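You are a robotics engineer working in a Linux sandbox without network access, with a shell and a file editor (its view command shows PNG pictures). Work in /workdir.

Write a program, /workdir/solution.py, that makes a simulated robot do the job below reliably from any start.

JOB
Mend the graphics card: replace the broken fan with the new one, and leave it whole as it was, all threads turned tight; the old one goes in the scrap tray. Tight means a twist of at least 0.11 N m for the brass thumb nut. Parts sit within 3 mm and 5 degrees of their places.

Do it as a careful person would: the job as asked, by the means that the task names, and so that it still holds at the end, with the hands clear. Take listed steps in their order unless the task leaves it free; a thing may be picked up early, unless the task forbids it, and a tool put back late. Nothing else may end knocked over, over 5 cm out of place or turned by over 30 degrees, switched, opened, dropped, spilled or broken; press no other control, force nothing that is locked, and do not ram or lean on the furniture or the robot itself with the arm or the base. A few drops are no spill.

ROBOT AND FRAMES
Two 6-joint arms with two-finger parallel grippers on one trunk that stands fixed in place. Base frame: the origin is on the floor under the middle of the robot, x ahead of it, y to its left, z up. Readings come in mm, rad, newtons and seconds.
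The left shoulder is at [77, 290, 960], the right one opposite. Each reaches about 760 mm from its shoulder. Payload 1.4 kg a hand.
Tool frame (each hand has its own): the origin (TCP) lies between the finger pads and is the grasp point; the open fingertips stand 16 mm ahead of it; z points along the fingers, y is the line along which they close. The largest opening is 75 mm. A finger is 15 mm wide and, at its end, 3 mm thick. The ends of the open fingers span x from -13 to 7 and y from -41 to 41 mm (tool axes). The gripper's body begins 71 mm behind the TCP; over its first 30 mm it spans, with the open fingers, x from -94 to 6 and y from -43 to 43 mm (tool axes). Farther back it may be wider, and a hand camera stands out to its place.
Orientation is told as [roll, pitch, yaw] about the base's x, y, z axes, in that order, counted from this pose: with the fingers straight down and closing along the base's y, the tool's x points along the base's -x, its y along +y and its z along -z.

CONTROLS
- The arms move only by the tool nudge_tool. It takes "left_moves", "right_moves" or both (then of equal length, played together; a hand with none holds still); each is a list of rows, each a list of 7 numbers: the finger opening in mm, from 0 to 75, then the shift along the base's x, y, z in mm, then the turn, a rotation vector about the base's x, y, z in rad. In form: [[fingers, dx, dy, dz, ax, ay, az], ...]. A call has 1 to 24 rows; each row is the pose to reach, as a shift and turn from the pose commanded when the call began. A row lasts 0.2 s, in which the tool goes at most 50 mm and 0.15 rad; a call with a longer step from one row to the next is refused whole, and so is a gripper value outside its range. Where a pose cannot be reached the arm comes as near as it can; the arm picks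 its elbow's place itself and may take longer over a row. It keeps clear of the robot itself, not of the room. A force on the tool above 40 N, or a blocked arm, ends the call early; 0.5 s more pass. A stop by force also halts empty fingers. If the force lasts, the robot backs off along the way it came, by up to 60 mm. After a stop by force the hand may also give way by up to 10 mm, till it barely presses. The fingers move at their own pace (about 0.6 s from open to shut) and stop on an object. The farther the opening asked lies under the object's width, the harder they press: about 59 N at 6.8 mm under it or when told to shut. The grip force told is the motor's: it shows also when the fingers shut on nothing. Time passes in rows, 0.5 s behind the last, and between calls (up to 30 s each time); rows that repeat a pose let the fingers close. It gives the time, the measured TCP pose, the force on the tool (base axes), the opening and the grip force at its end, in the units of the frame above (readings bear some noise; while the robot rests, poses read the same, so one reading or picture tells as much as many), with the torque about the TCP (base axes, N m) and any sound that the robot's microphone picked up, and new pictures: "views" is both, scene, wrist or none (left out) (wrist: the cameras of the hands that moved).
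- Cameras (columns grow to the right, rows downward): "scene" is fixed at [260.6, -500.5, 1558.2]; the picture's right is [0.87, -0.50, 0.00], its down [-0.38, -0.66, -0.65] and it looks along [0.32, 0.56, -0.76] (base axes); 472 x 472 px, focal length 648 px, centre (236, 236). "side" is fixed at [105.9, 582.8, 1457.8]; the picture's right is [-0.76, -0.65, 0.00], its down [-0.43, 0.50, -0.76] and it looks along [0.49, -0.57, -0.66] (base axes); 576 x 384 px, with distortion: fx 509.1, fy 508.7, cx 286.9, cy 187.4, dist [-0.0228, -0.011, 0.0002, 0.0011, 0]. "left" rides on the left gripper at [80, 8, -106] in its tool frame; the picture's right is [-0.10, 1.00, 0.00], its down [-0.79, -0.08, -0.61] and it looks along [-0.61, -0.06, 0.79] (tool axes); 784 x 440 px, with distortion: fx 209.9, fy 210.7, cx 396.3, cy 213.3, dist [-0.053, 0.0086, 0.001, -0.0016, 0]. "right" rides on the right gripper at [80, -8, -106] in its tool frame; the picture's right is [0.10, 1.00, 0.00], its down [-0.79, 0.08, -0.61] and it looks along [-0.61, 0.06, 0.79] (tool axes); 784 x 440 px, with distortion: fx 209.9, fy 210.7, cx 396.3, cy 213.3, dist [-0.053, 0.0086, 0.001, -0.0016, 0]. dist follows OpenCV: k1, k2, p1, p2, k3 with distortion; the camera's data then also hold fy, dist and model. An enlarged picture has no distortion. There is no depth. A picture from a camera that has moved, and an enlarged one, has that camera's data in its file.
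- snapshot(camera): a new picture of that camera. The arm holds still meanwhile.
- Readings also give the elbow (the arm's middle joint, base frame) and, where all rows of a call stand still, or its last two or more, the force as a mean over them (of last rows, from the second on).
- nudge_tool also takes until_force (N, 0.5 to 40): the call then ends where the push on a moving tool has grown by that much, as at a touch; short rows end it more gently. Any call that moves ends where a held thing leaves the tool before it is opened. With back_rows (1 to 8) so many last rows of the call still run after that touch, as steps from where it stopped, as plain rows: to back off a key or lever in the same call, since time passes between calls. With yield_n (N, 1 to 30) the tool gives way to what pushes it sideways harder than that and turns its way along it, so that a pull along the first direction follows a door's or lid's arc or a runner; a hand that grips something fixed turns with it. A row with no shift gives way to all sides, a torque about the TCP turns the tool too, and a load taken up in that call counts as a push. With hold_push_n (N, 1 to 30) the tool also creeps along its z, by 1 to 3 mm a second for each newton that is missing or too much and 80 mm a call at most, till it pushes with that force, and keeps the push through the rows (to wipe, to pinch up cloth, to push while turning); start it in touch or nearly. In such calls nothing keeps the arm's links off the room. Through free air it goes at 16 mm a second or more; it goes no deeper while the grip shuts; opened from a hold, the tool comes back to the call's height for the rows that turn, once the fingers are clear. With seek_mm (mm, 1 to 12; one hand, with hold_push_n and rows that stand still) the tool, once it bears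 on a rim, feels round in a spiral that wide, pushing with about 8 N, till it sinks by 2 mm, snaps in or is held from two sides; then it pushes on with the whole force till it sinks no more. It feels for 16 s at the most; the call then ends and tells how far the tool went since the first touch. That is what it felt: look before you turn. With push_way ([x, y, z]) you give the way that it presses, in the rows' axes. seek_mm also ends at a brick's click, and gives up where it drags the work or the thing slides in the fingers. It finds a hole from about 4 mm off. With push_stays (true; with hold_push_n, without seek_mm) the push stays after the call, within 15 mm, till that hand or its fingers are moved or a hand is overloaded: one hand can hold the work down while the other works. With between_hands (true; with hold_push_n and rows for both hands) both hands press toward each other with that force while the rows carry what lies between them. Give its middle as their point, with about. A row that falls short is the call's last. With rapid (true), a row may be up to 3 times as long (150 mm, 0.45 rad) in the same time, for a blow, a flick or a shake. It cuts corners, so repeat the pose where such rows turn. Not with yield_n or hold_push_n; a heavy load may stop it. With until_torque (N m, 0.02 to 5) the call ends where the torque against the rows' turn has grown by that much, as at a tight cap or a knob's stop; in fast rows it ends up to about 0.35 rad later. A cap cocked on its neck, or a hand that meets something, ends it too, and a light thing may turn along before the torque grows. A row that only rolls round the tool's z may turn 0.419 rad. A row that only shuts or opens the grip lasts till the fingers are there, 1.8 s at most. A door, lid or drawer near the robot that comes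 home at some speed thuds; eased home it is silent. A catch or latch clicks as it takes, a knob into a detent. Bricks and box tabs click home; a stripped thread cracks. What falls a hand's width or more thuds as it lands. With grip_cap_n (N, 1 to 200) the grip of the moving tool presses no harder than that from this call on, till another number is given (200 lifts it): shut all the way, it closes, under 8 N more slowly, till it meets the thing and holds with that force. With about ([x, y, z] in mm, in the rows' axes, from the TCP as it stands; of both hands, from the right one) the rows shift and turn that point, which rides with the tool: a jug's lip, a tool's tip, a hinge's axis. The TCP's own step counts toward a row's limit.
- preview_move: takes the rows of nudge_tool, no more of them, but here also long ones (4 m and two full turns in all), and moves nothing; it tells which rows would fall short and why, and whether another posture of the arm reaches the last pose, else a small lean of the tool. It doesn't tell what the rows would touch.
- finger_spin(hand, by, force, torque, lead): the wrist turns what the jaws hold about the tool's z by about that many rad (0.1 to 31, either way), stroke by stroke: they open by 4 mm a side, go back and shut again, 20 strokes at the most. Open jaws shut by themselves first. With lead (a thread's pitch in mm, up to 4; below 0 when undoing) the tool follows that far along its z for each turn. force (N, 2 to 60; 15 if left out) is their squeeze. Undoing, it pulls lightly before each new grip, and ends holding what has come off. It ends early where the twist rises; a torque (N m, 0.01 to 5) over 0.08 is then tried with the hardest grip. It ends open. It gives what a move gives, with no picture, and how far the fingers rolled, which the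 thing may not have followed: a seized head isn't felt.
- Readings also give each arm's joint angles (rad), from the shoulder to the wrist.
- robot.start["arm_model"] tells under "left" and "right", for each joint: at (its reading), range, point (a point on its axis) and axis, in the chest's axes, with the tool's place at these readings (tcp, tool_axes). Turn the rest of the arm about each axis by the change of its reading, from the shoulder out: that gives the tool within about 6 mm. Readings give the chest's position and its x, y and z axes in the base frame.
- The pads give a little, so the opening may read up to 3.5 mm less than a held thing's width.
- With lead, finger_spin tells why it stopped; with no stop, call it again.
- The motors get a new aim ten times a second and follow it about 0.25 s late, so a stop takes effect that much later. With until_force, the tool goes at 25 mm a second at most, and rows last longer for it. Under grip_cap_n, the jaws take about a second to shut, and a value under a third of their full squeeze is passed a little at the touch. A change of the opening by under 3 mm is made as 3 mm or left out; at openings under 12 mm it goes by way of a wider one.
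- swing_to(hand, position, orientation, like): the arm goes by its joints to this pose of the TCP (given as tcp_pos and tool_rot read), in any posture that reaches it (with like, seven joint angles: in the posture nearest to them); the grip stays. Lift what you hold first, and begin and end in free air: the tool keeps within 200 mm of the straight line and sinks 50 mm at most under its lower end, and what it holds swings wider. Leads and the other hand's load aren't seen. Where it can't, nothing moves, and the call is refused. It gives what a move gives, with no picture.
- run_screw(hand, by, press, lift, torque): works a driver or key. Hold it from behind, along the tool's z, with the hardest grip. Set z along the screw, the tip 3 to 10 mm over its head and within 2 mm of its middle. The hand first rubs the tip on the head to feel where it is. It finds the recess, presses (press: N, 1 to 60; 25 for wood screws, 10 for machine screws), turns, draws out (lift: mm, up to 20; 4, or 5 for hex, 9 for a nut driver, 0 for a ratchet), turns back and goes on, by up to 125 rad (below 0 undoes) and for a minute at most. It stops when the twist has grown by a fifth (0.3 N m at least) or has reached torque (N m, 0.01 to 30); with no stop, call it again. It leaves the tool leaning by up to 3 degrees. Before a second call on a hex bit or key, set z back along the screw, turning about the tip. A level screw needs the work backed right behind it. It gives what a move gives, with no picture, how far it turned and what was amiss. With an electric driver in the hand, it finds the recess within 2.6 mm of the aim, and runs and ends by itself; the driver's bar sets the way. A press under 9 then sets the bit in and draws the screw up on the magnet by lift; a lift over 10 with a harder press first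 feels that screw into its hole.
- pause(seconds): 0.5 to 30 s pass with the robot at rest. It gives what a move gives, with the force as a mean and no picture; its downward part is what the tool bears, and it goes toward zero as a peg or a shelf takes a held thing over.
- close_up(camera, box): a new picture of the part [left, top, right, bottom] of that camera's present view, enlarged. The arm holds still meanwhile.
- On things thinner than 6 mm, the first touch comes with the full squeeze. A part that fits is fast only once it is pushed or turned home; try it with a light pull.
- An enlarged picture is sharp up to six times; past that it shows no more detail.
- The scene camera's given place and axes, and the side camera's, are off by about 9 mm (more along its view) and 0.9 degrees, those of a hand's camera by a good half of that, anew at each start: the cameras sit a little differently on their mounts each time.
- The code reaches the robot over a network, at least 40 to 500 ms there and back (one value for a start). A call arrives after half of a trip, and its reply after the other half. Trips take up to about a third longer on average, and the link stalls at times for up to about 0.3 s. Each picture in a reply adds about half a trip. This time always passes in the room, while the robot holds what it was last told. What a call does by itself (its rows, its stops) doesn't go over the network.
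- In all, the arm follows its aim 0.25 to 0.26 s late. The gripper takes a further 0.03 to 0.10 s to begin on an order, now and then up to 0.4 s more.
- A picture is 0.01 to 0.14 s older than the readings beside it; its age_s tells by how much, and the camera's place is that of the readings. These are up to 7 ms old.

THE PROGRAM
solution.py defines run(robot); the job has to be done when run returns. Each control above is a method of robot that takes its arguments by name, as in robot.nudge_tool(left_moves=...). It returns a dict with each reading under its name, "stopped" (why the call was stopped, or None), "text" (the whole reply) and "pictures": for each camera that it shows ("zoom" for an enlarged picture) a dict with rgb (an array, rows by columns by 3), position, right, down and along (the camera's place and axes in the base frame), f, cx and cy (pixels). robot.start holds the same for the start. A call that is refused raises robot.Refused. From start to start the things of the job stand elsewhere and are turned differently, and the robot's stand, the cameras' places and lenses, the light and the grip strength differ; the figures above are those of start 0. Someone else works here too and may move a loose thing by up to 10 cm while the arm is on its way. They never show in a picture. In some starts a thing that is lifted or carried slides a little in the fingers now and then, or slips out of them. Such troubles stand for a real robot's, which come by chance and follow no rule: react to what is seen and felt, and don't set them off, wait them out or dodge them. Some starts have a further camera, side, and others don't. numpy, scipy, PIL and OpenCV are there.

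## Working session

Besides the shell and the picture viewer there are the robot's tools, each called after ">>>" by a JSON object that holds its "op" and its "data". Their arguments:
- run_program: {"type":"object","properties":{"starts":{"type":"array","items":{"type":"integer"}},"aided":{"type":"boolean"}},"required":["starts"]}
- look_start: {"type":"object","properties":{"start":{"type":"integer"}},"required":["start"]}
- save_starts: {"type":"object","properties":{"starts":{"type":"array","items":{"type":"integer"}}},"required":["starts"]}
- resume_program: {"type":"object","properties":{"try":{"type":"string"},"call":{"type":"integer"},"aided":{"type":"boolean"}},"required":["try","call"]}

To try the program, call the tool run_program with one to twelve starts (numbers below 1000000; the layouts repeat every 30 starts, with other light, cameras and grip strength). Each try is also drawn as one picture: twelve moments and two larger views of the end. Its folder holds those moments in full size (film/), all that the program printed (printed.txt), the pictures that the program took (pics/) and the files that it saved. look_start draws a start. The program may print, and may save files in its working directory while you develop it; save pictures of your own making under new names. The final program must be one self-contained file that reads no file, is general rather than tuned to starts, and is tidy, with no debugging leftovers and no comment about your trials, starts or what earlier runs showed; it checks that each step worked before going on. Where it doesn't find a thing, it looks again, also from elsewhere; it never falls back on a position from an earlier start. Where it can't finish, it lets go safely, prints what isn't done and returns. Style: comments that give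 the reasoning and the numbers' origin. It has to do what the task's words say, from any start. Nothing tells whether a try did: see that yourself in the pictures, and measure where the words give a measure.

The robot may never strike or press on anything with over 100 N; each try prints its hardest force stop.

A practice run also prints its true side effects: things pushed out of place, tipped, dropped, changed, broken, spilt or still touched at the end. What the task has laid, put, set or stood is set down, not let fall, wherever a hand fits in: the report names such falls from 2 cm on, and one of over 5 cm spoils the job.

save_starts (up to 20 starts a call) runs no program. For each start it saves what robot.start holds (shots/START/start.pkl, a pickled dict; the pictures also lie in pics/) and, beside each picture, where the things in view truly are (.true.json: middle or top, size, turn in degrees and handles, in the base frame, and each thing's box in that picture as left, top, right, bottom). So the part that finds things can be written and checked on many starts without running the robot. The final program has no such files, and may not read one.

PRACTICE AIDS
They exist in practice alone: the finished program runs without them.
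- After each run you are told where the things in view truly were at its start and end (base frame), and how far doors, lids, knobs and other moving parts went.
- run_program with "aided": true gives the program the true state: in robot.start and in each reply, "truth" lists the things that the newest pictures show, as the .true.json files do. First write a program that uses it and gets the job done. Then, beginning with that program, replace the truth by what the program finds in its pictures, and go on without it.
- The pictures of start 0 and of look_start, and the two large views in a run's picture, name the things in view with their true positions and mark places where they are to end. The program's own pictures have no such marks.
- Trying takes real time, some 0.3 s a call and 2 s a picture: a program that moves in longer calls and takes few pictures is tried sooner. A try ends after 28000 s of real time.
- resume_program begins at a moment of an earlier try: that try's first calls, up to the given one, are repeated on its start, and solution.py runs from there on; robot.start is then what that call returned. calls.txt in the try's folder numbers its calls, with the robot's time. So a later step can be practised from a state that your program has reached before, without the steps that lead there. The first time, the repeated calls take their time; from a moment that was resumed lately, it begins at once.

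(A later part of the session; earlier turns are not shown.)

View /workdir/m1.png

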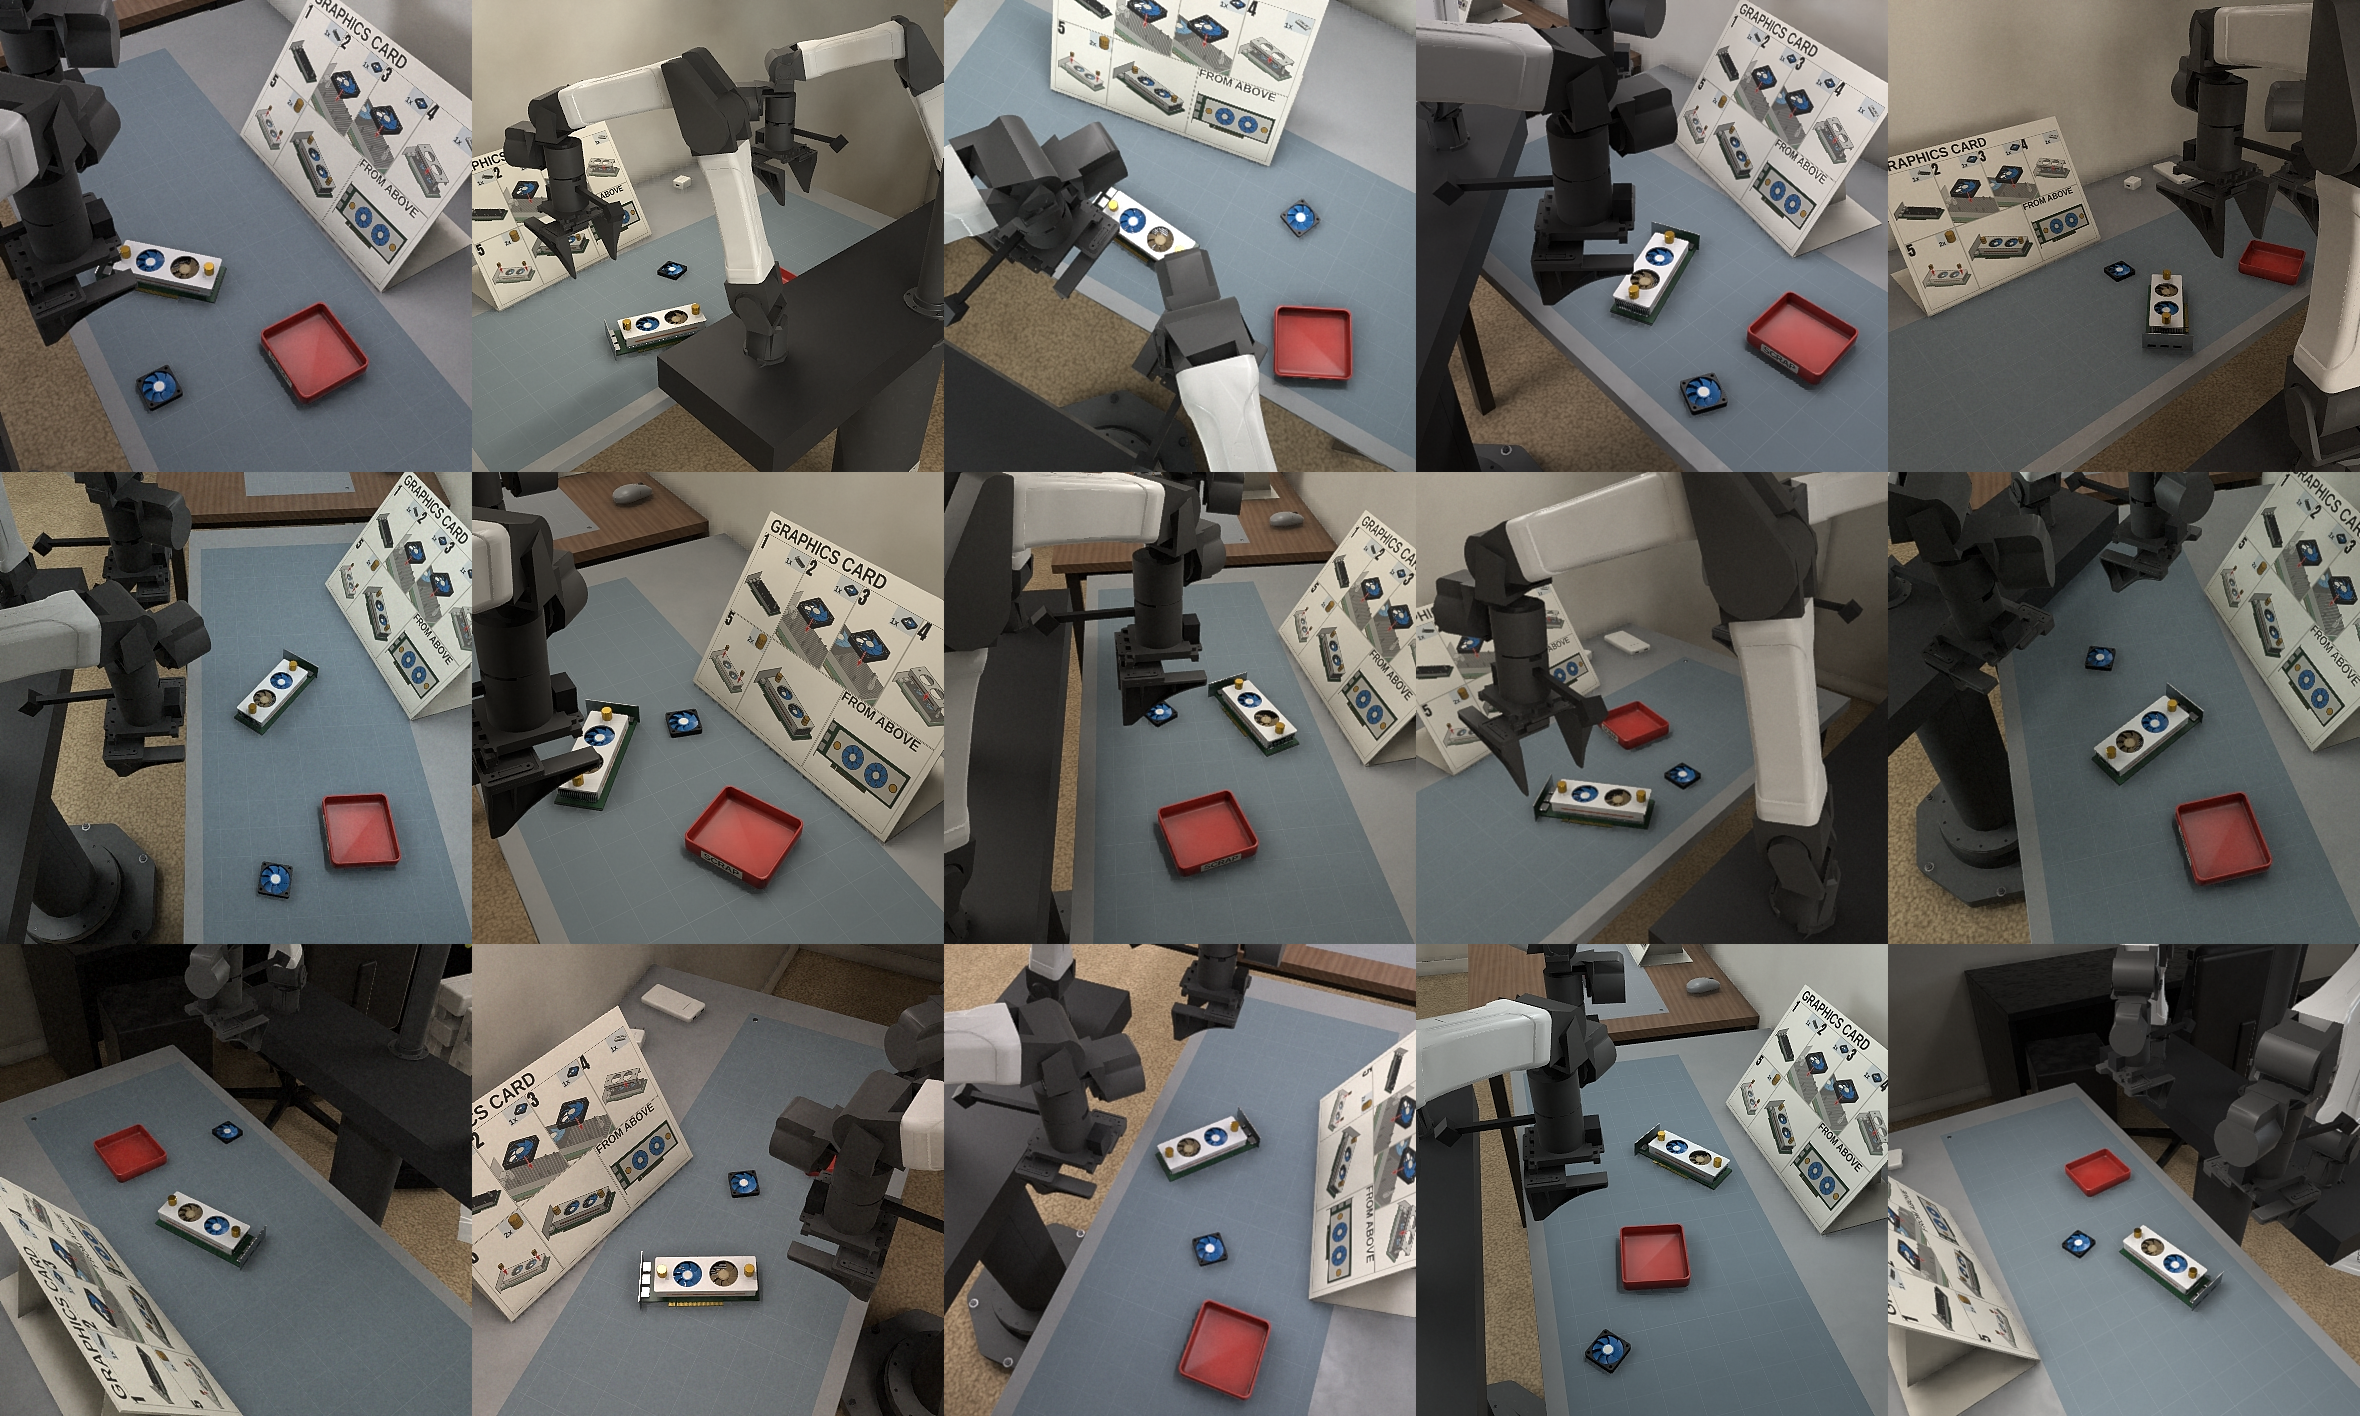

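View /workdir/m2.png

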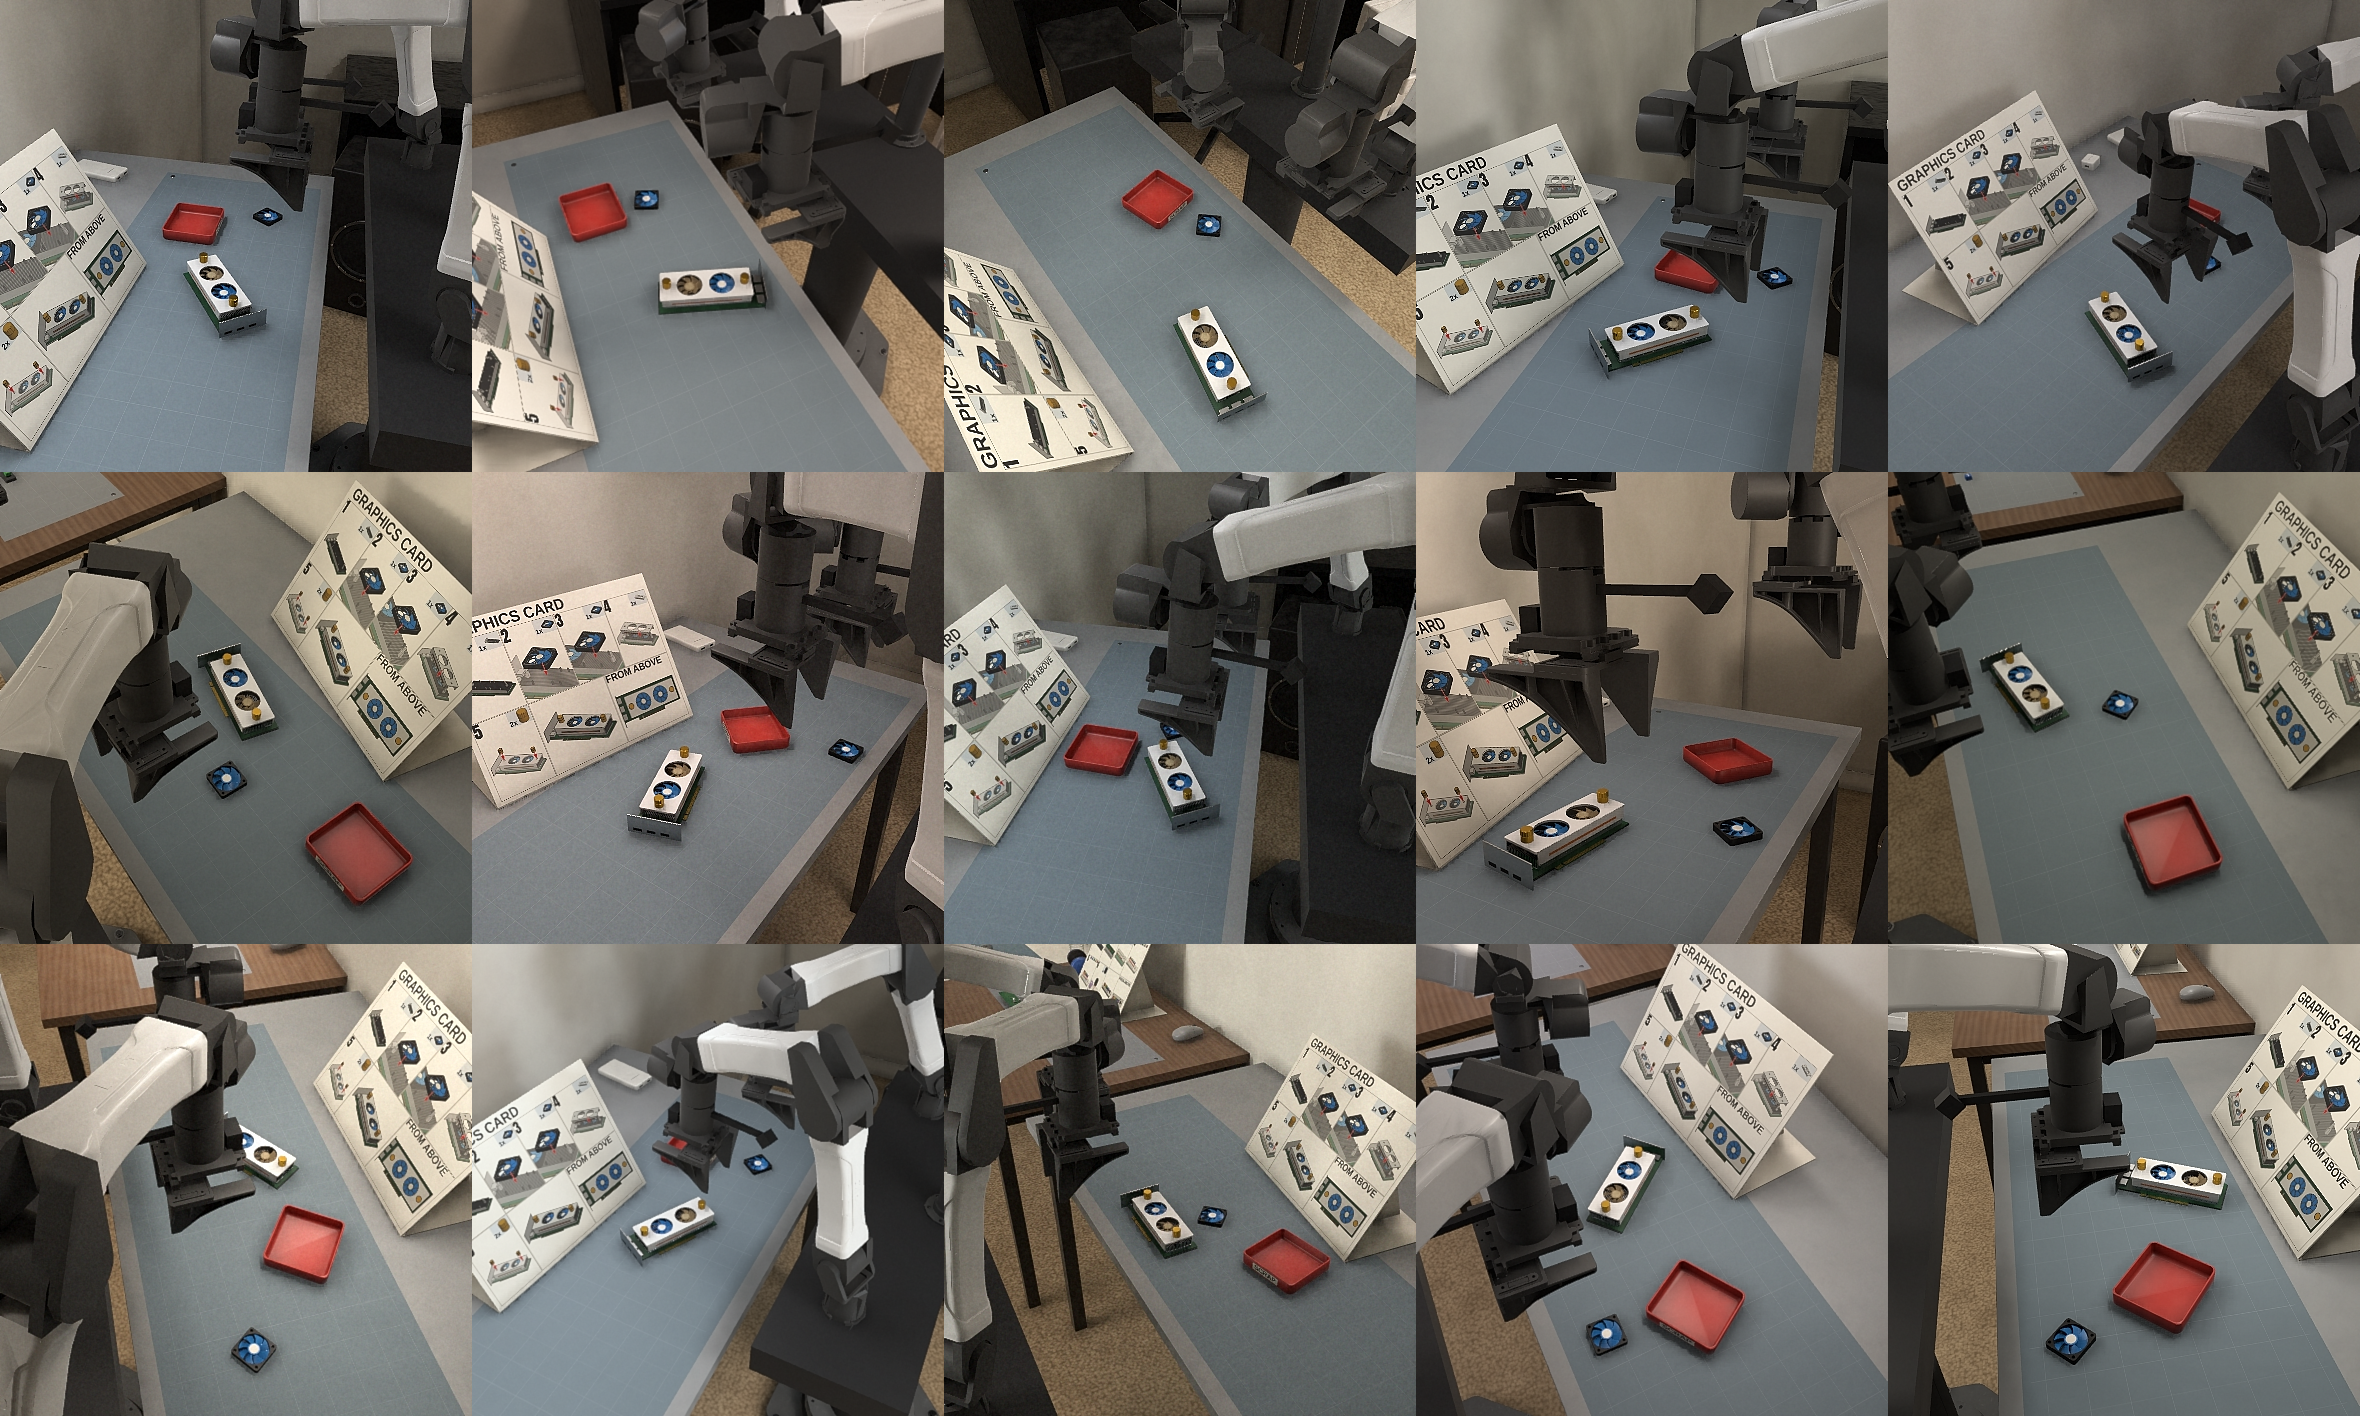

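```bash
cd /workdir; cat > lay.py <<'E'
import json,glob,pickle
import numpy as np
def things(s):
    th={}
    for f in glob.glob(f'/workdir/shots/{s}/pics/*.true.json'):
        for t in json.load(open(f))['things']:
            if 'centre' in t: th.setdefault(t['name'],{})[tuple(t['centre'])]=t
    return {k:list(v.values()) for k,v in th.items()}
if __name__=='__main__':
  for s in range(30):
    th=things(s)
    d=pickle.load(open(f'shots/{s}/start.pkl','rb'))
    f=lambda n:(f"{th[n][0]['centre'][0]:4.0f},{th[n][0]['centre'][1]:5.0f},{th[n][0]['yaw']:5.0f}" if n in th else ' '*16)
    print(f'{s:2d}','sh',f('fan shroud'),'| new',f('new fan'),'| tray',f('scrap tray'),'| leaf',f('leaflet'),'|',len(d['pictures']),[round(x) for x in d['left_tcp_pos']],[round(x) for x in d['right_tcp_pos']],th['graphics card'][0]['foot_top_z'], set(th)-{'fan shroud','new fan','scrap tray','leaflet','graphics card','blue fan','broken fan','brass thumb nut'} or '')
E
python3 lay.py
cat > solution.py <<'E'
import numpy as np
from PIL import Image
def run(robot):
    r=robot.start
    print([m for m in dir(robot) if not m.startswith('_')])
    for cam,box in [('scene',[100,0,240,110]),('scene',[220,0,380,130]),('scene',[90,40,250,170]),('scene',[230,70,380,180]),('scene',[150,180,260,270]),('scene',[320,185,390,255])]:
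        z=robot.close_up(camera=cam,box=box)
        p=z['pictures']['zoom']
        print({k:(v if k!='rgb' else v.shape) for k,v in p.items()}, z['time_s'])
    print(z['text'])
E
```

```text
 0 sh  453,   80,  -44 | new  358,  -89,  -90 | tray  570, -150,  -90 | leaf                  | 4 [307, 128, 1007] [260, -75, 1004] [740.0, 780.0] 
 1 sh  317,  304, -112 | new  471,  153,   18 | tray  278,   51,   89 | leaf  706,  304,  -84 | 4 [320, 438, 958] [270, 1, 959] [740.0, 780.0] 
 2 sh  469,  115,  -96 | new  621,  -97,  156 | tray  440, -205,  -64 | leaf                  | 4 [299, 147, 1013] [265, -64, 960] [740.0, 780.0] 
 3 sh  415,   91, -112 | new  490, -119, -160 | tray  630,  -22,  -41 | leaf  620,  385,  -60 | 4 [290, 163, 986] [311, -116, 958] [740.0, 780.0] 
 4 sh  474,  125,  -45 | new  634,  106,  177 | tray  438, -153,   23 | leaf                  | 4 [276, 188, 1017] [269, -41, 960] [740.0, 780.0] 
 5 sh  552,  142, -131 | new  525, -223,  167 | tray  670, -150,  -90 | leaf                  | 4 [291, 164, 986] [316, -102, 958] [740.0, 780.0] 
 6 sh  444,  162, -130 | new  596,  174,  -16 | tray  558,  -62,  -63 | leaf                  | 4 [345, 307, 958] [269, -19, 960] [740.0, 780.0] 
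 7 sh  502,  108,  -70 | new  327,  146,  122 | tray  374, -131,   13 | leaf  731,  196,  -84 | 4 [324, 227, 958] [266, -45, 959] [740.0, 780.0] 
 8 sh  431,  259, -148 | new  385,  103,  176 | tray  564,   50,  168 | leaf                  | 4 [342, 401, 958] [270, 8, 959] [740.0, 780.0] 
 9 sh  462,   34, -105 | new  300,  151, -157 | tray  651,  -56,  -45 | leaf  600,  364,  -38 | 4 [354, 175, 958] [307, -124, 988] [740.0, 780.0] 
10 sh  550,   96,  -67 | new  365, -101,    7 | tray  570, -150,  -90 | leaf                  | 4 [311, 538, 959] [314, -106, 959] [740.0, 780.0] 
11 sh  527,  257, -155 | new  543,   55,  121 | tray  423,  -82,  -67 | leaf                  | 4 [306, 250, 958] [269, -10, 959] [740.0, 780.0] 
12 sh  410,  188, -134 | new  492,    0,  -54 | tray  570, -150,  -90 | leaf  725,  198,  -79 | 4 [338, 290, 958] [266, -43, 959] [740.0, 780.0] 
13 sh  561,  220,  -51 | new  328, -154,   42 | tray  434,   -5,   81 | leaf                  | 4 [312, 244, 957] [269, -23, 958] [740.0, 780.0] 
14 sh  389,  251,  -75 | new  506,  125,  113 | tray  375,  -44,    5 | leaf                  | 4 [288, 372, 958] [269, 14, 959] [740.0, 780.0] 
15 sh  420,  111,  -54 | new  370, -178, -123 | tray  520, -100,  -90 | leaf  675,  260,  -91 | 4 [288, 169, 1007] [318, -94, 958] [740.0, 780.0] 
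16 sh  442,  118,  -20 | new  458, -147, -112 | tray  570, -150,  -90 | leaf                  | 4 [334, 213, 983] [312, -114, 958] [740.0, 780.0] 
17 sh  511,  337, -103 | new  333,  108, -134 | tray  379,  -10, -166 | leaf                  | 4 [243, 311, 958] [268, 37, 959] [740.0, 780.0] 
18 sh  437,  182, -137 | new  282,  -59,  -46 | tray  435,  -33,   -7 | leaf                  | 4 [289, 271, 958] [266, -55, 959] [740.0, 780.0] 
19 sh  467,  205,  -24 | new  460,  -57,  166 | tray  570, -150,  -90 | leaf                  | 4 [329, 222, 958] [269, -45, 958] [740.0, 780.0] 
20 sh  555,   89, -104 | new  437,  -32,   88 | tray  520, -250,  -90 | leaf                  | 4 [256, 471, 1001] [260, -70, 1007] [740.0, 780.0] 
21 sh  531,  103,  -69 | new  344, -178,  177 | tray  515, -129,  137 | leaf                  | 4 [298, 145, 1023] [311, -120, 989] [740.0, 780.0] 
22 sh  382,  158,  -59 | new  414,    9,   32 | tray  539,  108,   -2 | leaf                  | 4 [306, 248, 957] [271, 3, 960] [740.0, 780.0] 
23 sh  539,   72, -100 | new  353,  -50,   51 | tray  448, -257,  -38 | leaf  762,    8,  -81 | 4 [378, 201, 959] [253, -97, 1001] [740.0, 780.0] 
24 sh  445,  212,  -76 | new  591,  133,   42 | tray  570, -150,  -90 | leaf                  | 4 [319, 232, 1018] [269, -36, 958] [740.0, 780.0] 
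25 sh  461,  261,  -55 | new  353, -112,  -54 | tray  486,   42,   53 | leaf                  | 4 [297, 262, 958] [269, 8, 985] [740.0, 780.0] 
26 sh  439,  183, -119 | new  369,  -81,   54 | tray  520,  -50,  -90 | leaf  685,  283,  -98 | 4 [337, 205, 958] [269, -20, 959] [740.0, 780.0] 
27 sh  493,   52,  -91 | new  596,   34,   45 | tray                  | leaf                  | 4 [344, 193, 958] [263, -75, 1015] [740.0, 780.0] 
28 sh  514,  158, -140 | new  377,  -81,   88 | tray  517, -102,  -59 | leaf  763,  270,  -86 | 4 [344, 191, 958] [258, -85, 1012] [740.0, 780.0] 
29 sh  551,   98,  -29 | new  328, -182,   45 | tray  471, -121, -133 | leaf                  | 4 [316, 532, 960] [314, -102, 959] [740.0, 780.0] 
```

>>> {"op": "run_program", "data": {"starts": [2]}}

```text
start 2: the program crashed; ended at 0 s after 1 calls; force stops 0; side effects: none; picture: runs/003_start2/film.png
truly, at the start (base frame, mm): graphics card middle [467.0, 124.0, 760.0], turned -96.0 degrees; blue fan middle [472.0, 143.0, 764.0], turned -96.0 degrees; new fan middle [621.0, -97.0, 745.0], turned 156.0 degrees; fan shroud middle [469.0, 115.0, 763.0], turned -96.0 degrees; brass thumb nut middle [477.0, 182.0, 780.0], turned -96.0 degrees; brass thumb nut middle [462.0, 48.0, 780.0], turned -96.0 degrees; broken fan middle [467.0, 87.0, 764.0], turned -96.0 degrees; scrap tray top [440.0, -205.0, 744.0], turned -64.0 degrees; scrap tray middle [440.0, -205.0, 753.0], turned -64.0 degrees
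truly, at the end (base frame, mm): graphics card middle [467.0, 124.0, 760.0], turned -96.0 degrees; blue fan middle [472.0, 143.0, 764.0], turned -96.0 degrees; new fan middle [621.0, -97.0, 745.0], turned 156.0 degrees; fan shroud middle [469.0, 115.0, 763.0], turned -96.0 degrees; brass thumb nut middle [477.0, 182.0, 780.0], turned -96.0 degrees; brass thumb nut middle [462.0, 48.0, 780.0], turned -96.0 degrees; broken fan middle [467.0, 87.0, 764.0], turned -96.0 degrees; scrap tray top [440.0, -205.0, 744.0], turned -64.0 degrees; scrap tray middle [440.0, -205.0, 753.0], turned -64.0 degrees
['Refused', 'start']
Traceback (most recent call last):
  File "solution.py", line 9, in run
    print({k:(v if k!='rgb' else v.shape) for k,v in p.items()}, z['time_s'])
                                                                 ~^^^^^^^^^^
KeyError: 'time_s'
```

```bash
cd /workdir; cat > solution.py <<'E'
import numpy as np
from PIL import Image
def run(robot):
    r=robot.start
    for cam,box in [('scene',[100,0,240,110]),('scene',[220,0,380,130]),('scene',[90,40,250,170]),('scene',[230,70,380,180]),('scene',[150,180,260,270]),('scene',[320,185,390,255])]:
        z=robot.close_up(camera=cam,box=box)
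        p=z['pictures']['zoom']
        print({k:(v if k!='rgb' else v.shape) for k,v in p.items()}, list(z))
    print(z['text'])
    z=robot.close_up(camera='left',box=[300,100,500,260]);p=z['pictures']['zoom']
    print({k:(v if k!='rgb' else v.shape) for k,v in p.items()}, list(z))
    z=robot.close_up(camera='left',box=[350,150,420,220]);p=z['pictures']['zoom']
    print({k:(v if k!='rgb' else v.shape) for k,v in p.items()}, list(z))
    z=robot.close_up(camera='left',box=[0,0,784,440]);p=z['pictures']['zoom']
    print({k:(v if k!='rgb' else v.shape) for k,v in p.items()}, list(z))
    z=robot.snapshot(camera='left')
    print(list(z),z['text'])
    z=robot.pause(seconds=0.5)
    print(list(z),z['text'])
E
```

```text
(no output)
```

>>> {"op": "run_program", "data": {"starts": [2]}}

```text
start 2: the program ran to its end; ended at 3 s after 11 calls; force stops 0; side effects: none; picture: runs/004_start2/film.png
truly, at the start (base frame, mm): graphics card middle [467.0, 124.0, 760.0], turned -96.0 degrees; blue fan middle [472.0, 143.0, 764.0], turned -96.0 degrees; new fan middle [621.0, -97.0, 745.0], turned 156.0 degrees; fan shroud middle [469.0, 115.0, 763.0], turned -96.0 degrees; brass thumb nut middle [477.0, 182.0, 780.0], turned -96.0 degrees; brass thumb nut middle [462.0, 48.0, 780.0], turned -96.0 degrees; broken fan middle [467.0, 87.0, 764.0], turned -96.0 degrees; scrap tray top [440.0, -205.0, 744.0], turned -64.0 degrees; scrap tray middle [440.0, -205.0, 753.0], turned -64.0 degrees
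truly, at the end (base frame, mm): graphics card middle [467.0, 124.0, 760.0], turned -96.0 degrees; blue fan middle [472.0, 143.0, 764.0], turned -96.0 degrees; new fan middle [621.0, -97.0, 745.0], turned 156.0 degrees; fan shroud middle [469.0, 115.0, 763.0], turned -96.0 degrees; brass thumb nut middle [477.0, 182.0, 780.0], turned -96.0 degrees; brass thumb nut middle [462.0, 48.0, 780.0], turned -96.0 degrees; broken fan middle [467.0, 87.0, 764.0], turned -96.0 degrees; scrap tray top [440.0, -205.0, 744.0], turned -64.0 degrees; scrap tray middle [440.0, -205.0, 753.0], turned -64.0 degrees
y([ 0.2682,  0.1501, -0.9516]), 'f': 4123.0, 'cx': -566.4, 'cy': 343.9, 'age_s': 0.087, 'rgb': (472, 472, 3)} ['stopped', 'text', '6.74 times; it has an f, cx and cy of its own', 'pictures']
6.74 times; it has an f, cx and cy of its own
{'position': array([ 221. ,  156.8, 1119.5]), 'right': array([ 0.107 ,  0.9941, -0.0146]), 'down': array([ 0.7858, -0.0757,  0.6138]), 'along': array([ 0.6091, -0.0772, -0.7893]), 'f': 568.6, 'cx': 380.3, 'cy': 315.4, 'age_s': 0.075, 'rgb': (443, 784, 3)} ['stopped', 'text', '2.71 times; it has an f, cx and cy of its own', 'pictures']
{'position': array([ 221. ,  156.8, 1119.5]), 'right': array([ 0.107 ,  0.9941, -0.0146]), 'down': array([ 0.7858, -0.0757,  0.6138]), 'along': array([ 0.6091, -0.0772, -0.7893]), 'f': 1326.1, 'cx': 463.6, 'cy': 401.4, 'age_s': 0.071, 'rgb': (443, 784, 3)} ['stopped', 'text', '6.32 times; it has an f, cx and cy of its own', 'pictures']
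{'position': array([ 221. ,  156.8, 1119.5]), 'right': array([ 0.107 ,  0.9941, -0.0146]), 'down': array([ 0.7858, -0.0757,  0.6138]), 'along': array([ 0.6091, -0.0772, -0.7893]), 'f': 194.5, 'cx': 392.1, 'cy': 216.4, 'age_s': 0.091, 'rgb': (443, 784, 3)} ['stopped', 'text', '0.93 times; it has an f, cx and cy of its own', 'pictures']
['stopped', 'text', 'taken', 'pictures'] taken
['stopped', 'text', 'time_s', 'left_tcp_pos', 'left_tool_rot', 'left_contact_force', 'left_mean force', 'left_wrist_torque', 'left_finger_gap', 'left_grip_force', 'left_joint angles', 'left_elbow', 'right_tcp_pos', 'right_tool_rot', 'right_contact_force', 'right_mean force', 'right_wrist_torque', 'right_finger_gap', 'right_grip_force', 'right_joint angles', 'right_elbow', 'chest position', 'chest axes', 'pictures'] time_s: 2.5
left_tcp_pos: [298.7, 147.4, 1013.1]
left_tool_rot: [-0.014, 0.002, -0.009]
left_contact_force: [0.9, -0.1, 0.3]
left_mean force: [-0.06, 0.13, 0.09]
left_wrist_torque: [0.0, -0.01, -0.01]
left_finger_gap: 75.0
left_grip_force: 0.1
left_joint angles: [0.489, 0.192, 0.0, 1.482, 1.463, 1.559, 0.48]
left_elbow: [122.1, 267.1, 1219.1]
right_tcp_pos: [264.7, -63.5, 959.6]
right_tool_rot: [0.0, -0.01, 0.017]
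right_contact_force: [-0.4, -0.1, -0.3]
right_mean force: [-0.02, 0.04, 0.24]
right_wrist_torque: [0.03, -0.03, 0.0]
right_finger_gap: 75.0
right_grip_force: 0.0
right_joint angles: [0.764, 0.269, 0.0, 1.599, 1.267, 1.578, 0.747]
right_elbow: [125.0, -238.0, 1215.0]
chest position: [-0.0, -0.0, 960.0]
chest axes: [[1.0, 0.0, 0.0], [0.0, 1.0, 0.0], [0.0, 0.0, 1.0]]
```

```bash
cd /workdir; ls -R runs/004_start2; cat runs/004_start2/calls.txt; python3 -c "
from PIL import Image
import glob
fs=sorted(glob.glob('runs/004_start2/pics/*zoom*.png'))
print(fs)
W=Image.new('RGB',(472*3,472*2))
for i,f in enumerate(fs[:6]): W.paste(Image.open(f),((i%3)*472,(i//3)*472))
W.save('m1.png')
"
```

```text
runs/004_start2:
calls.txt
film
film.png
pics
printed.txt
solution.py

runs/004_start2/film:
00_0s.png
01_0s.png
02_0s.png
03_0s.png
04_0s.png
05_0s.png
06_3s.png
07_3s.png
08_3s.png
09_3s.png
10_3s.png
11_3s.png

runs/004_start2/pics:
000_left.json
000_left.png
000_right.json
000_right.png
000_scene.json
000_scene.png
000_side.json
000_side.png
001_zoom.json
001_zoom.png
002_zoom.json
002_zoom.png
003_zoom.json
003_zoom.png
004_zoom.json
004_zoom.png
005_zoom.json
005_zoom.png
006_zoom.json
006_zoom.png
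007_zoom.json
007_zoom.png
008_zoom.json
008_zoom.png
009_zoom.json
009_zoom.png
010_left.json
010_left.png
1 0.1 s close_up
2 0.4 s close_up
3 0.6 s close_up
4 0.7 s close_up
5 0.8 s close_up
6 0.9 s close_up
7 1.0 s close_up
8 1.1 s close_up
9 1.3 s close_up
10 1.4 s snapshot
11 2.5 s pause
['runs/004_start2/pics/001_zoom.png', 'runs/004_start2/pics/002_zoom.png', 'runs/004_start2/pics/003_zoom.png', 'runs/004_start2/pics/004_zoom.png', 'runs/004_start2/pics/005_zoom.png', 'runs/004_start2/pics/006_zoom.png', 'runs/004_start2/pics/007_zoom.png', 'runs/004_start2/pics/008_zoom.png', 'runs/004_start2/pics/009_zoom.png']
```

View /workdir/m1.png

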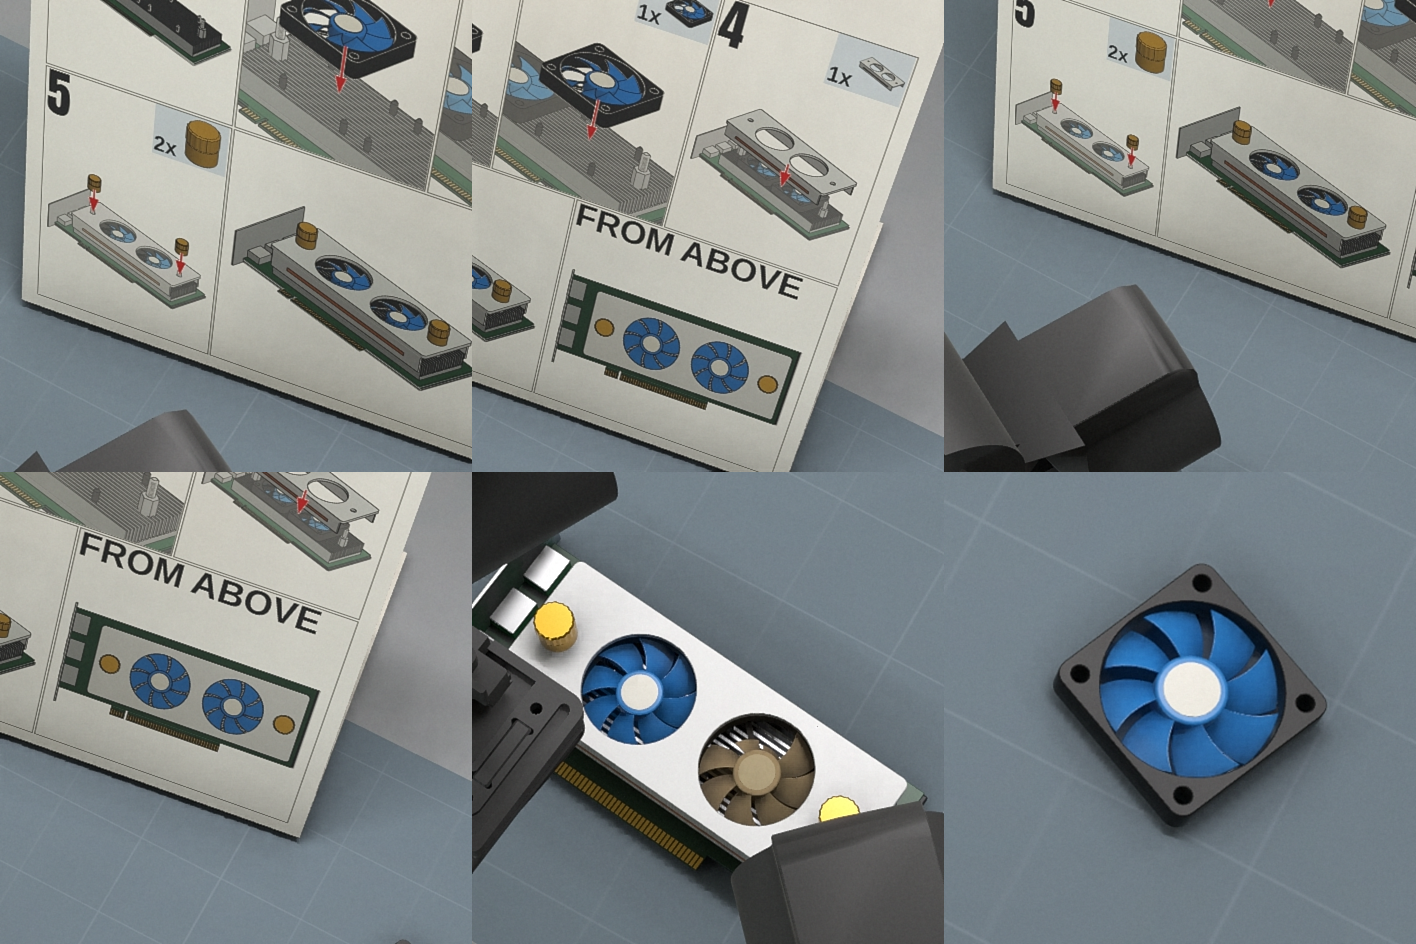

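```bash
cd /workdir; mkdir -p dev; cat > dev/kin.py <<'E'
import numpy as np
from scipy.spatial.transform import Rotation as Rot
DOWN=np.diag([-1.,1,-1])
def rv(v): return Rot.from_rotvec(v).as_matrix()
def vr(R): return Rot.from_matrix(R).as_rotvec()
def T(R=None,p=None):
    M=np.eye(4)
    if R is not None: M[:3,:3]=R
    if p is not None: M[:3,3]=p
    return M
def rz(a): return rv([0,0,a])
def rpy(a): return Rot.from_euler('xyz',a).as_matrix()@DOWN
class Kin:
    def __init__(s,m):
        s.idx=[0,1,3,4,5,6]
        s.at=np.array(m['at'])[s.idx]; s.rng=np.array(m['range'])[s.idx]
        s.pt=np.array(m['point'])[s.idx]+[0,0,960]; s.ax=np.array(m['axis'])[s.idx]
        s.ax/=np.linalg.norm(s.ax,axis=1)[:,None]
        s.T0=T(Rot.from_matrix(np.array(m['tool_axes']).T).as_matrix(),np.array(m['tcp'])+[0,0,960])
    def fk(s,q,jac=False):
        M=np.eye(4);A=[];P=[]
        for a,p,d in zip(s.ax,s.pt,q-s.at):
            A.append(M[:3,:3]@a);P.append(M[:3,:3]@p+M[:3,3])
            R=rv(a*d); M=M@T(R,p-R@p)
        M=M@s.T0
        if not jac: return M
        A=np.array(A);P=np.array(P)
        return M,np.vstack([np.cross(A,M[:3,3]-P).T,A.T])
    def ik(s,G,q=None):
        q=s.at.copy() if q is None else q.copy()
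        W=np.array([1,1,1,300,300,300.])
        for i in range(80):
            M,J=s.fk(q,True)
            e=np.r_[G[:3,3]-M[:3,3],vr(G[:3,:3]@M[:3,:3].T)]*W
            if np.linalg.norm(e)<0.02: break
            J=J*W[:,None]
            d=np.linalg.solve(J.T@J+100*np.eye(6),J.T@e)
            d*=min(1,0.3/abs(d).max())
            q=np.clip(q+d,s.rng[:,0],s.rng[:,1])
        return q,np.linalg.norm(e)
E
cat > dev/reach.py <<'E'
import sys;sys.path+=['/workdir','/workdir/dev']
from kin import *;from lay import things;import pickle
d=pickle.load(open('/workdir/shots/0/start.pkl','rb'))
K={h:Kin(d['arm_model'][h]) for h in('left','right')}
for r in (200,250,300,350,400,450,470,480,488,495):
    q,e=K['left'].ik(T(DOWN,[60+r,300,780]));print(r,q.round(2),round(e,1))
for s in range(30):
    th=things(s); sh=th['fan shroud'][0]; a=np.radians(sh['yaw']);u=np.array([np.cos(a),np.sin(a)]);c=np.array(sh['centre'][:2])
    L=np.array([60,300]);R=np.array([60,-300]);n=np.linalg.norm
    o=f"{s:2d} yaw {sh['yaw']:5.0f} nutsL {n(c-67.5*u-L):.0f} {n(c+67.5*u-L):.0f} nutsR {n(c-67.5*u-R):.0f} {n(c+67.5*u-R):.0f}"
    for k in('new fan','scrap tray'):
        if k in th: p=np.array(th[k][0]['centre'][:2]);o+=f" | {k} L {n(p-L):.0f} R {n(p-R):.0f}"
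    print(o)
E
python3 dev/reach.py
```

```text
200 [-0.    0.25  2.45  0.44  1.57 -0.  ] 0.0
250 [-0.    0.39  2.23  0.52  1.57 -0.  ] 0.0
300 [-0.    0.54  2.    0.61  1.57 -0.  ] 0.0
350 [-0.    0.69  1.73  0.72  1.57  0.  ] 0.0
400 [-0.    0.85  1.43  0.86  1.57  0.  ] 0.0
450 [-0.    1.07  1.02  1.06  1.57  0.  ] 0.0
470 [-0.    1.19  0.78  1.18  1.57  0.  ] 0.0
480 [-0.    1.27  0.61  1.26  1.57  0.  ] 0.0
488 [-0.    1.4   0.35  1.39  1.57  0.  ] 0.0
495 [-0.    1.51  0.13  1.5   1.57  0.  ] 6.0
 0 yaw   -44 nutsL 385 516 nutsR 549 553 | new fan L 490 R 365 | scrap tray L 680 R 532
 1 yaw  -112 nutsL 290 239 nutsR 724 589 | new fan L 436 R 612 | scrap tray L 331 R 413
 2 yaw   -96 nutsL 432 474 nutsR 637 532 | new fan L 687 R 597 | scrap tray L 632 R 392
 3 yaw  -112 nutsL 407 427 nutsR 592 465 | new fan L 600 R 467 | scrap tray L 655 R 634
 4 yaw   -45 nutsL 388 513 nutsR 598 596 | new fan L 606 R 703 | scrap tray L 590 R 406
 5 yaw  -131 nutsL 547 494 nutsR 728 594 | new fan L 700 R 471 | scrap tray L 758 R 628
 6 yaw  -130 nutsL 436 390 nutsR 668 533 | new fan L 551 R 716 | scrap tray L 616 R 552
 7 yaw   -70 nutsL 438 531 nutsR 631 579 | new fan L 308 R 520 | scrap tray L 533 R 357
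 8 yaw  -148 nutsL 428 323 nutsR 733 610 | new fan L 380 R 518 | scrap tray L 563 R 614
 9 yaw  -105 nutsL 465 508 nutsR 579 469 | new fan L 282 R 511 | scrap tray L 690 R 639
10 yaw   -67 nutsL 485 581 nutsR 652 615 | new fan L 504 R 364 | scrap tray L 680 R 532
11 yaw  -155 nutsL 528 412 nutsR 789 666 | new fan L 542 R 599 | scrap tray L 527 R 423
12 yaw  -134 nutsL 402 343 nutsR 667 534 | new fan L 526 R 526 | scrap tray L 680 R 532
13 yaw   -51 nutsL 459 559 nutsR 733 717 | new fan L 527 R 305 | scrap tray L 483 R 476
14 yaw   -75 nutsL 312 365 nutsR 690 597 | new fan L 479 R 616 | scrap tray L 466 R 406
15 yaw   -54 nutsL 347 468 nutsR 565 535 | new fan L 570 R 333 | scrap tray L 610 R 502
16 yaw   -20 nutsL 356 490 nutsR 544 595 | new fan L 599 R 426 | scrap tray L 680 R 532
17 yaw  -103 nutsL 477 437 nutsR 843 718 | new fan L 334 R 491 | scrap tray L 445 R 431
18 yaw  -137 nutsL 432 366 nutsR 679 545 | new fan L 422 R 328 | scrap tray L 502 R 460
19 yaw   -24 nutsL 352 484 nutsR 635 669 | new fan L 536 R 468 | scrap tray L 680 R 532
20 yaw  -104 nutsL 532 553 nutsR 684 578 | new fan L 502 R 463 | scrap tray L 717 R 463
21 yaw   -69 nutsL 466 559 nutsR 646 601 | new fan L 556 R 309 | scrap tray L 625 R 486
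22 yaw   -59 nutsL 299 409 nutsR 590 536 | new fan L 458 R 470 | scrap tray L 516 R 629
23 yaw  -100 nutsL 517 552 nutsR 658 558 | new fan L 456 R 385 | scrap tray L 679 R 390
24 yaw   -76 nutsL 369 430 nutsR 685 600 | new fan L 557 R 685 | scrap tray L 680 R 532
25 yaw   -55 nutsL 363 450 nutsR 715 670 | new fan L 506 R 348 | scrap tray L 498 R 546
26 yaw  -119 nutsL 416 388 nutsR 681 547 | new fan L 491 R 379 | scrap tray L 578 R 524
27 yaw   -91 nutsL 470 535 nutsR 604 517 | new fan L 598 R 632
28 yaw  -140 nutsL 515 443 nutsR 712 578 | new fan L 496 R 385 | scrap tray L 609 R 498
29 yaw   -29 nutsL 464 598 nutsR 610 660 | new fan L 551 R 293 | scrap tray L 588 R 448
```

```bash
cd /workdir; cat > dev/base.py <<'E'
import pickle
LOG=[]
class Bot:
    def __init__(s,robot):
        s.r=robot; s.last=robot.start; s.truth={}; s.note('start',robot.start,{})
        try: s.K={h:Kin(robot.start['arm_model'][h]) for h in('left','right')}
        except KeyError: pass
    def note(s,name,o,kw):
        if 'left_tcp_pos' in o: s.last=o
        tr=o.get('truth')
        if tr:
            s.rawtruth=tr
        LOG.append((name,kw,o))
    def call(s,name,**kw):
        o=getattr(s.r,name)(**kw); s.note(name,o,kw); return o
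    def pose(s,h): return T(rpy(s.last[h+'_tool_rot']),s.last[h+'_tcp_pos'])
    def gap(s,h): return s.last[h+'_finger_gap']
    def say(s,h,tag=''):
        o=s.last
        print(tag,'t',o['time_s'],o[h+'_tcp_pos'],o[h+'_tool_rot'],'F',o[h+'_contact_force'],'T',o[h+'_wrist_torque'],'g',o[h+'_finger_gap'],o[h+'_grip_force'],o['stopped'] or '')
    def rel(s,h,g,d=(0,0,0),w=(0,0,0),step=25,ang=0.12,hold=0,**kw):
        d=np.array(d,float);w=np.array(w,float)
        n=max(1,int(np.ceil(max(np.linalg.norm(d)/step,np.linalg.norm(w)/ang))))
        parts=int(np.ceil(n/(24-hold)));n=int(np.ceil(n/parts))
        for k in range(parts):
            rows=[[g]+list(d/parts*(i+1)/n)+list(w/parts*(i+1)/n) for i in range(n)]
            rows+=[rows[-1]]*hold
            o=s.call('nudge_tool',**{h+'_moves':[[float(x) for x in r] for r in rows]},**kw)
            if o['stopped']: break
        return o
    def err(s,h,G):
        P=s.pose(h); return G[:3,3]-P[:3,3],vr(G[:3,:3]@P[:3,:3].T)
    def go(s,h,g,G,n=1,verbose=False,**kw):
        for i in range(n):
            d,w=s.err(h,G); o=s.rel(h,g,d,w,**kw)
            d,w=s.err(h,G)
            if verbose: print('   go',d.round(1),np.degrees(w).round(2),o['stopped'] or '')
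        return o
def save():
    pickle.dump(LOG,open('log.pkl','wb'))
def pose(x,y,z,yaw): return T(rz(yaw)@DOWN,[x,y,z])
E
cat > dev/e1.py <<'E'
def run(robot):
    b=Bot(robot); h='left'
    print(type(b.rawtruth), str(b.rawtruth)[:300])
    psi=np.radians(-75); c=np.array([389,251.]); u=np.array([np.cos(psi),np.sin(psi)])
    try:
        for (du,z) in [(0,900),(0,840),(-67.5,820),(67.5,820)]:
            p=c+du*u
            b.go(h,75,pose(*p,z,psi),n=4,verbose=True); b.say(h)
            b.call('close_up',camera=h,box=[246,115,546,285])
            if z==900:
                b.call('snapshot',camera=h)
                for g in (40,20,0):
                    b.rel(h,g,hold=3); b.say(h)
                    b.call('close_up',camera=h,box=[246,115,546,285])
    finally: save()
E
cat dev/kin.py dev/base.py dev/e1.py > solution.py
```

```text
(no output)
```

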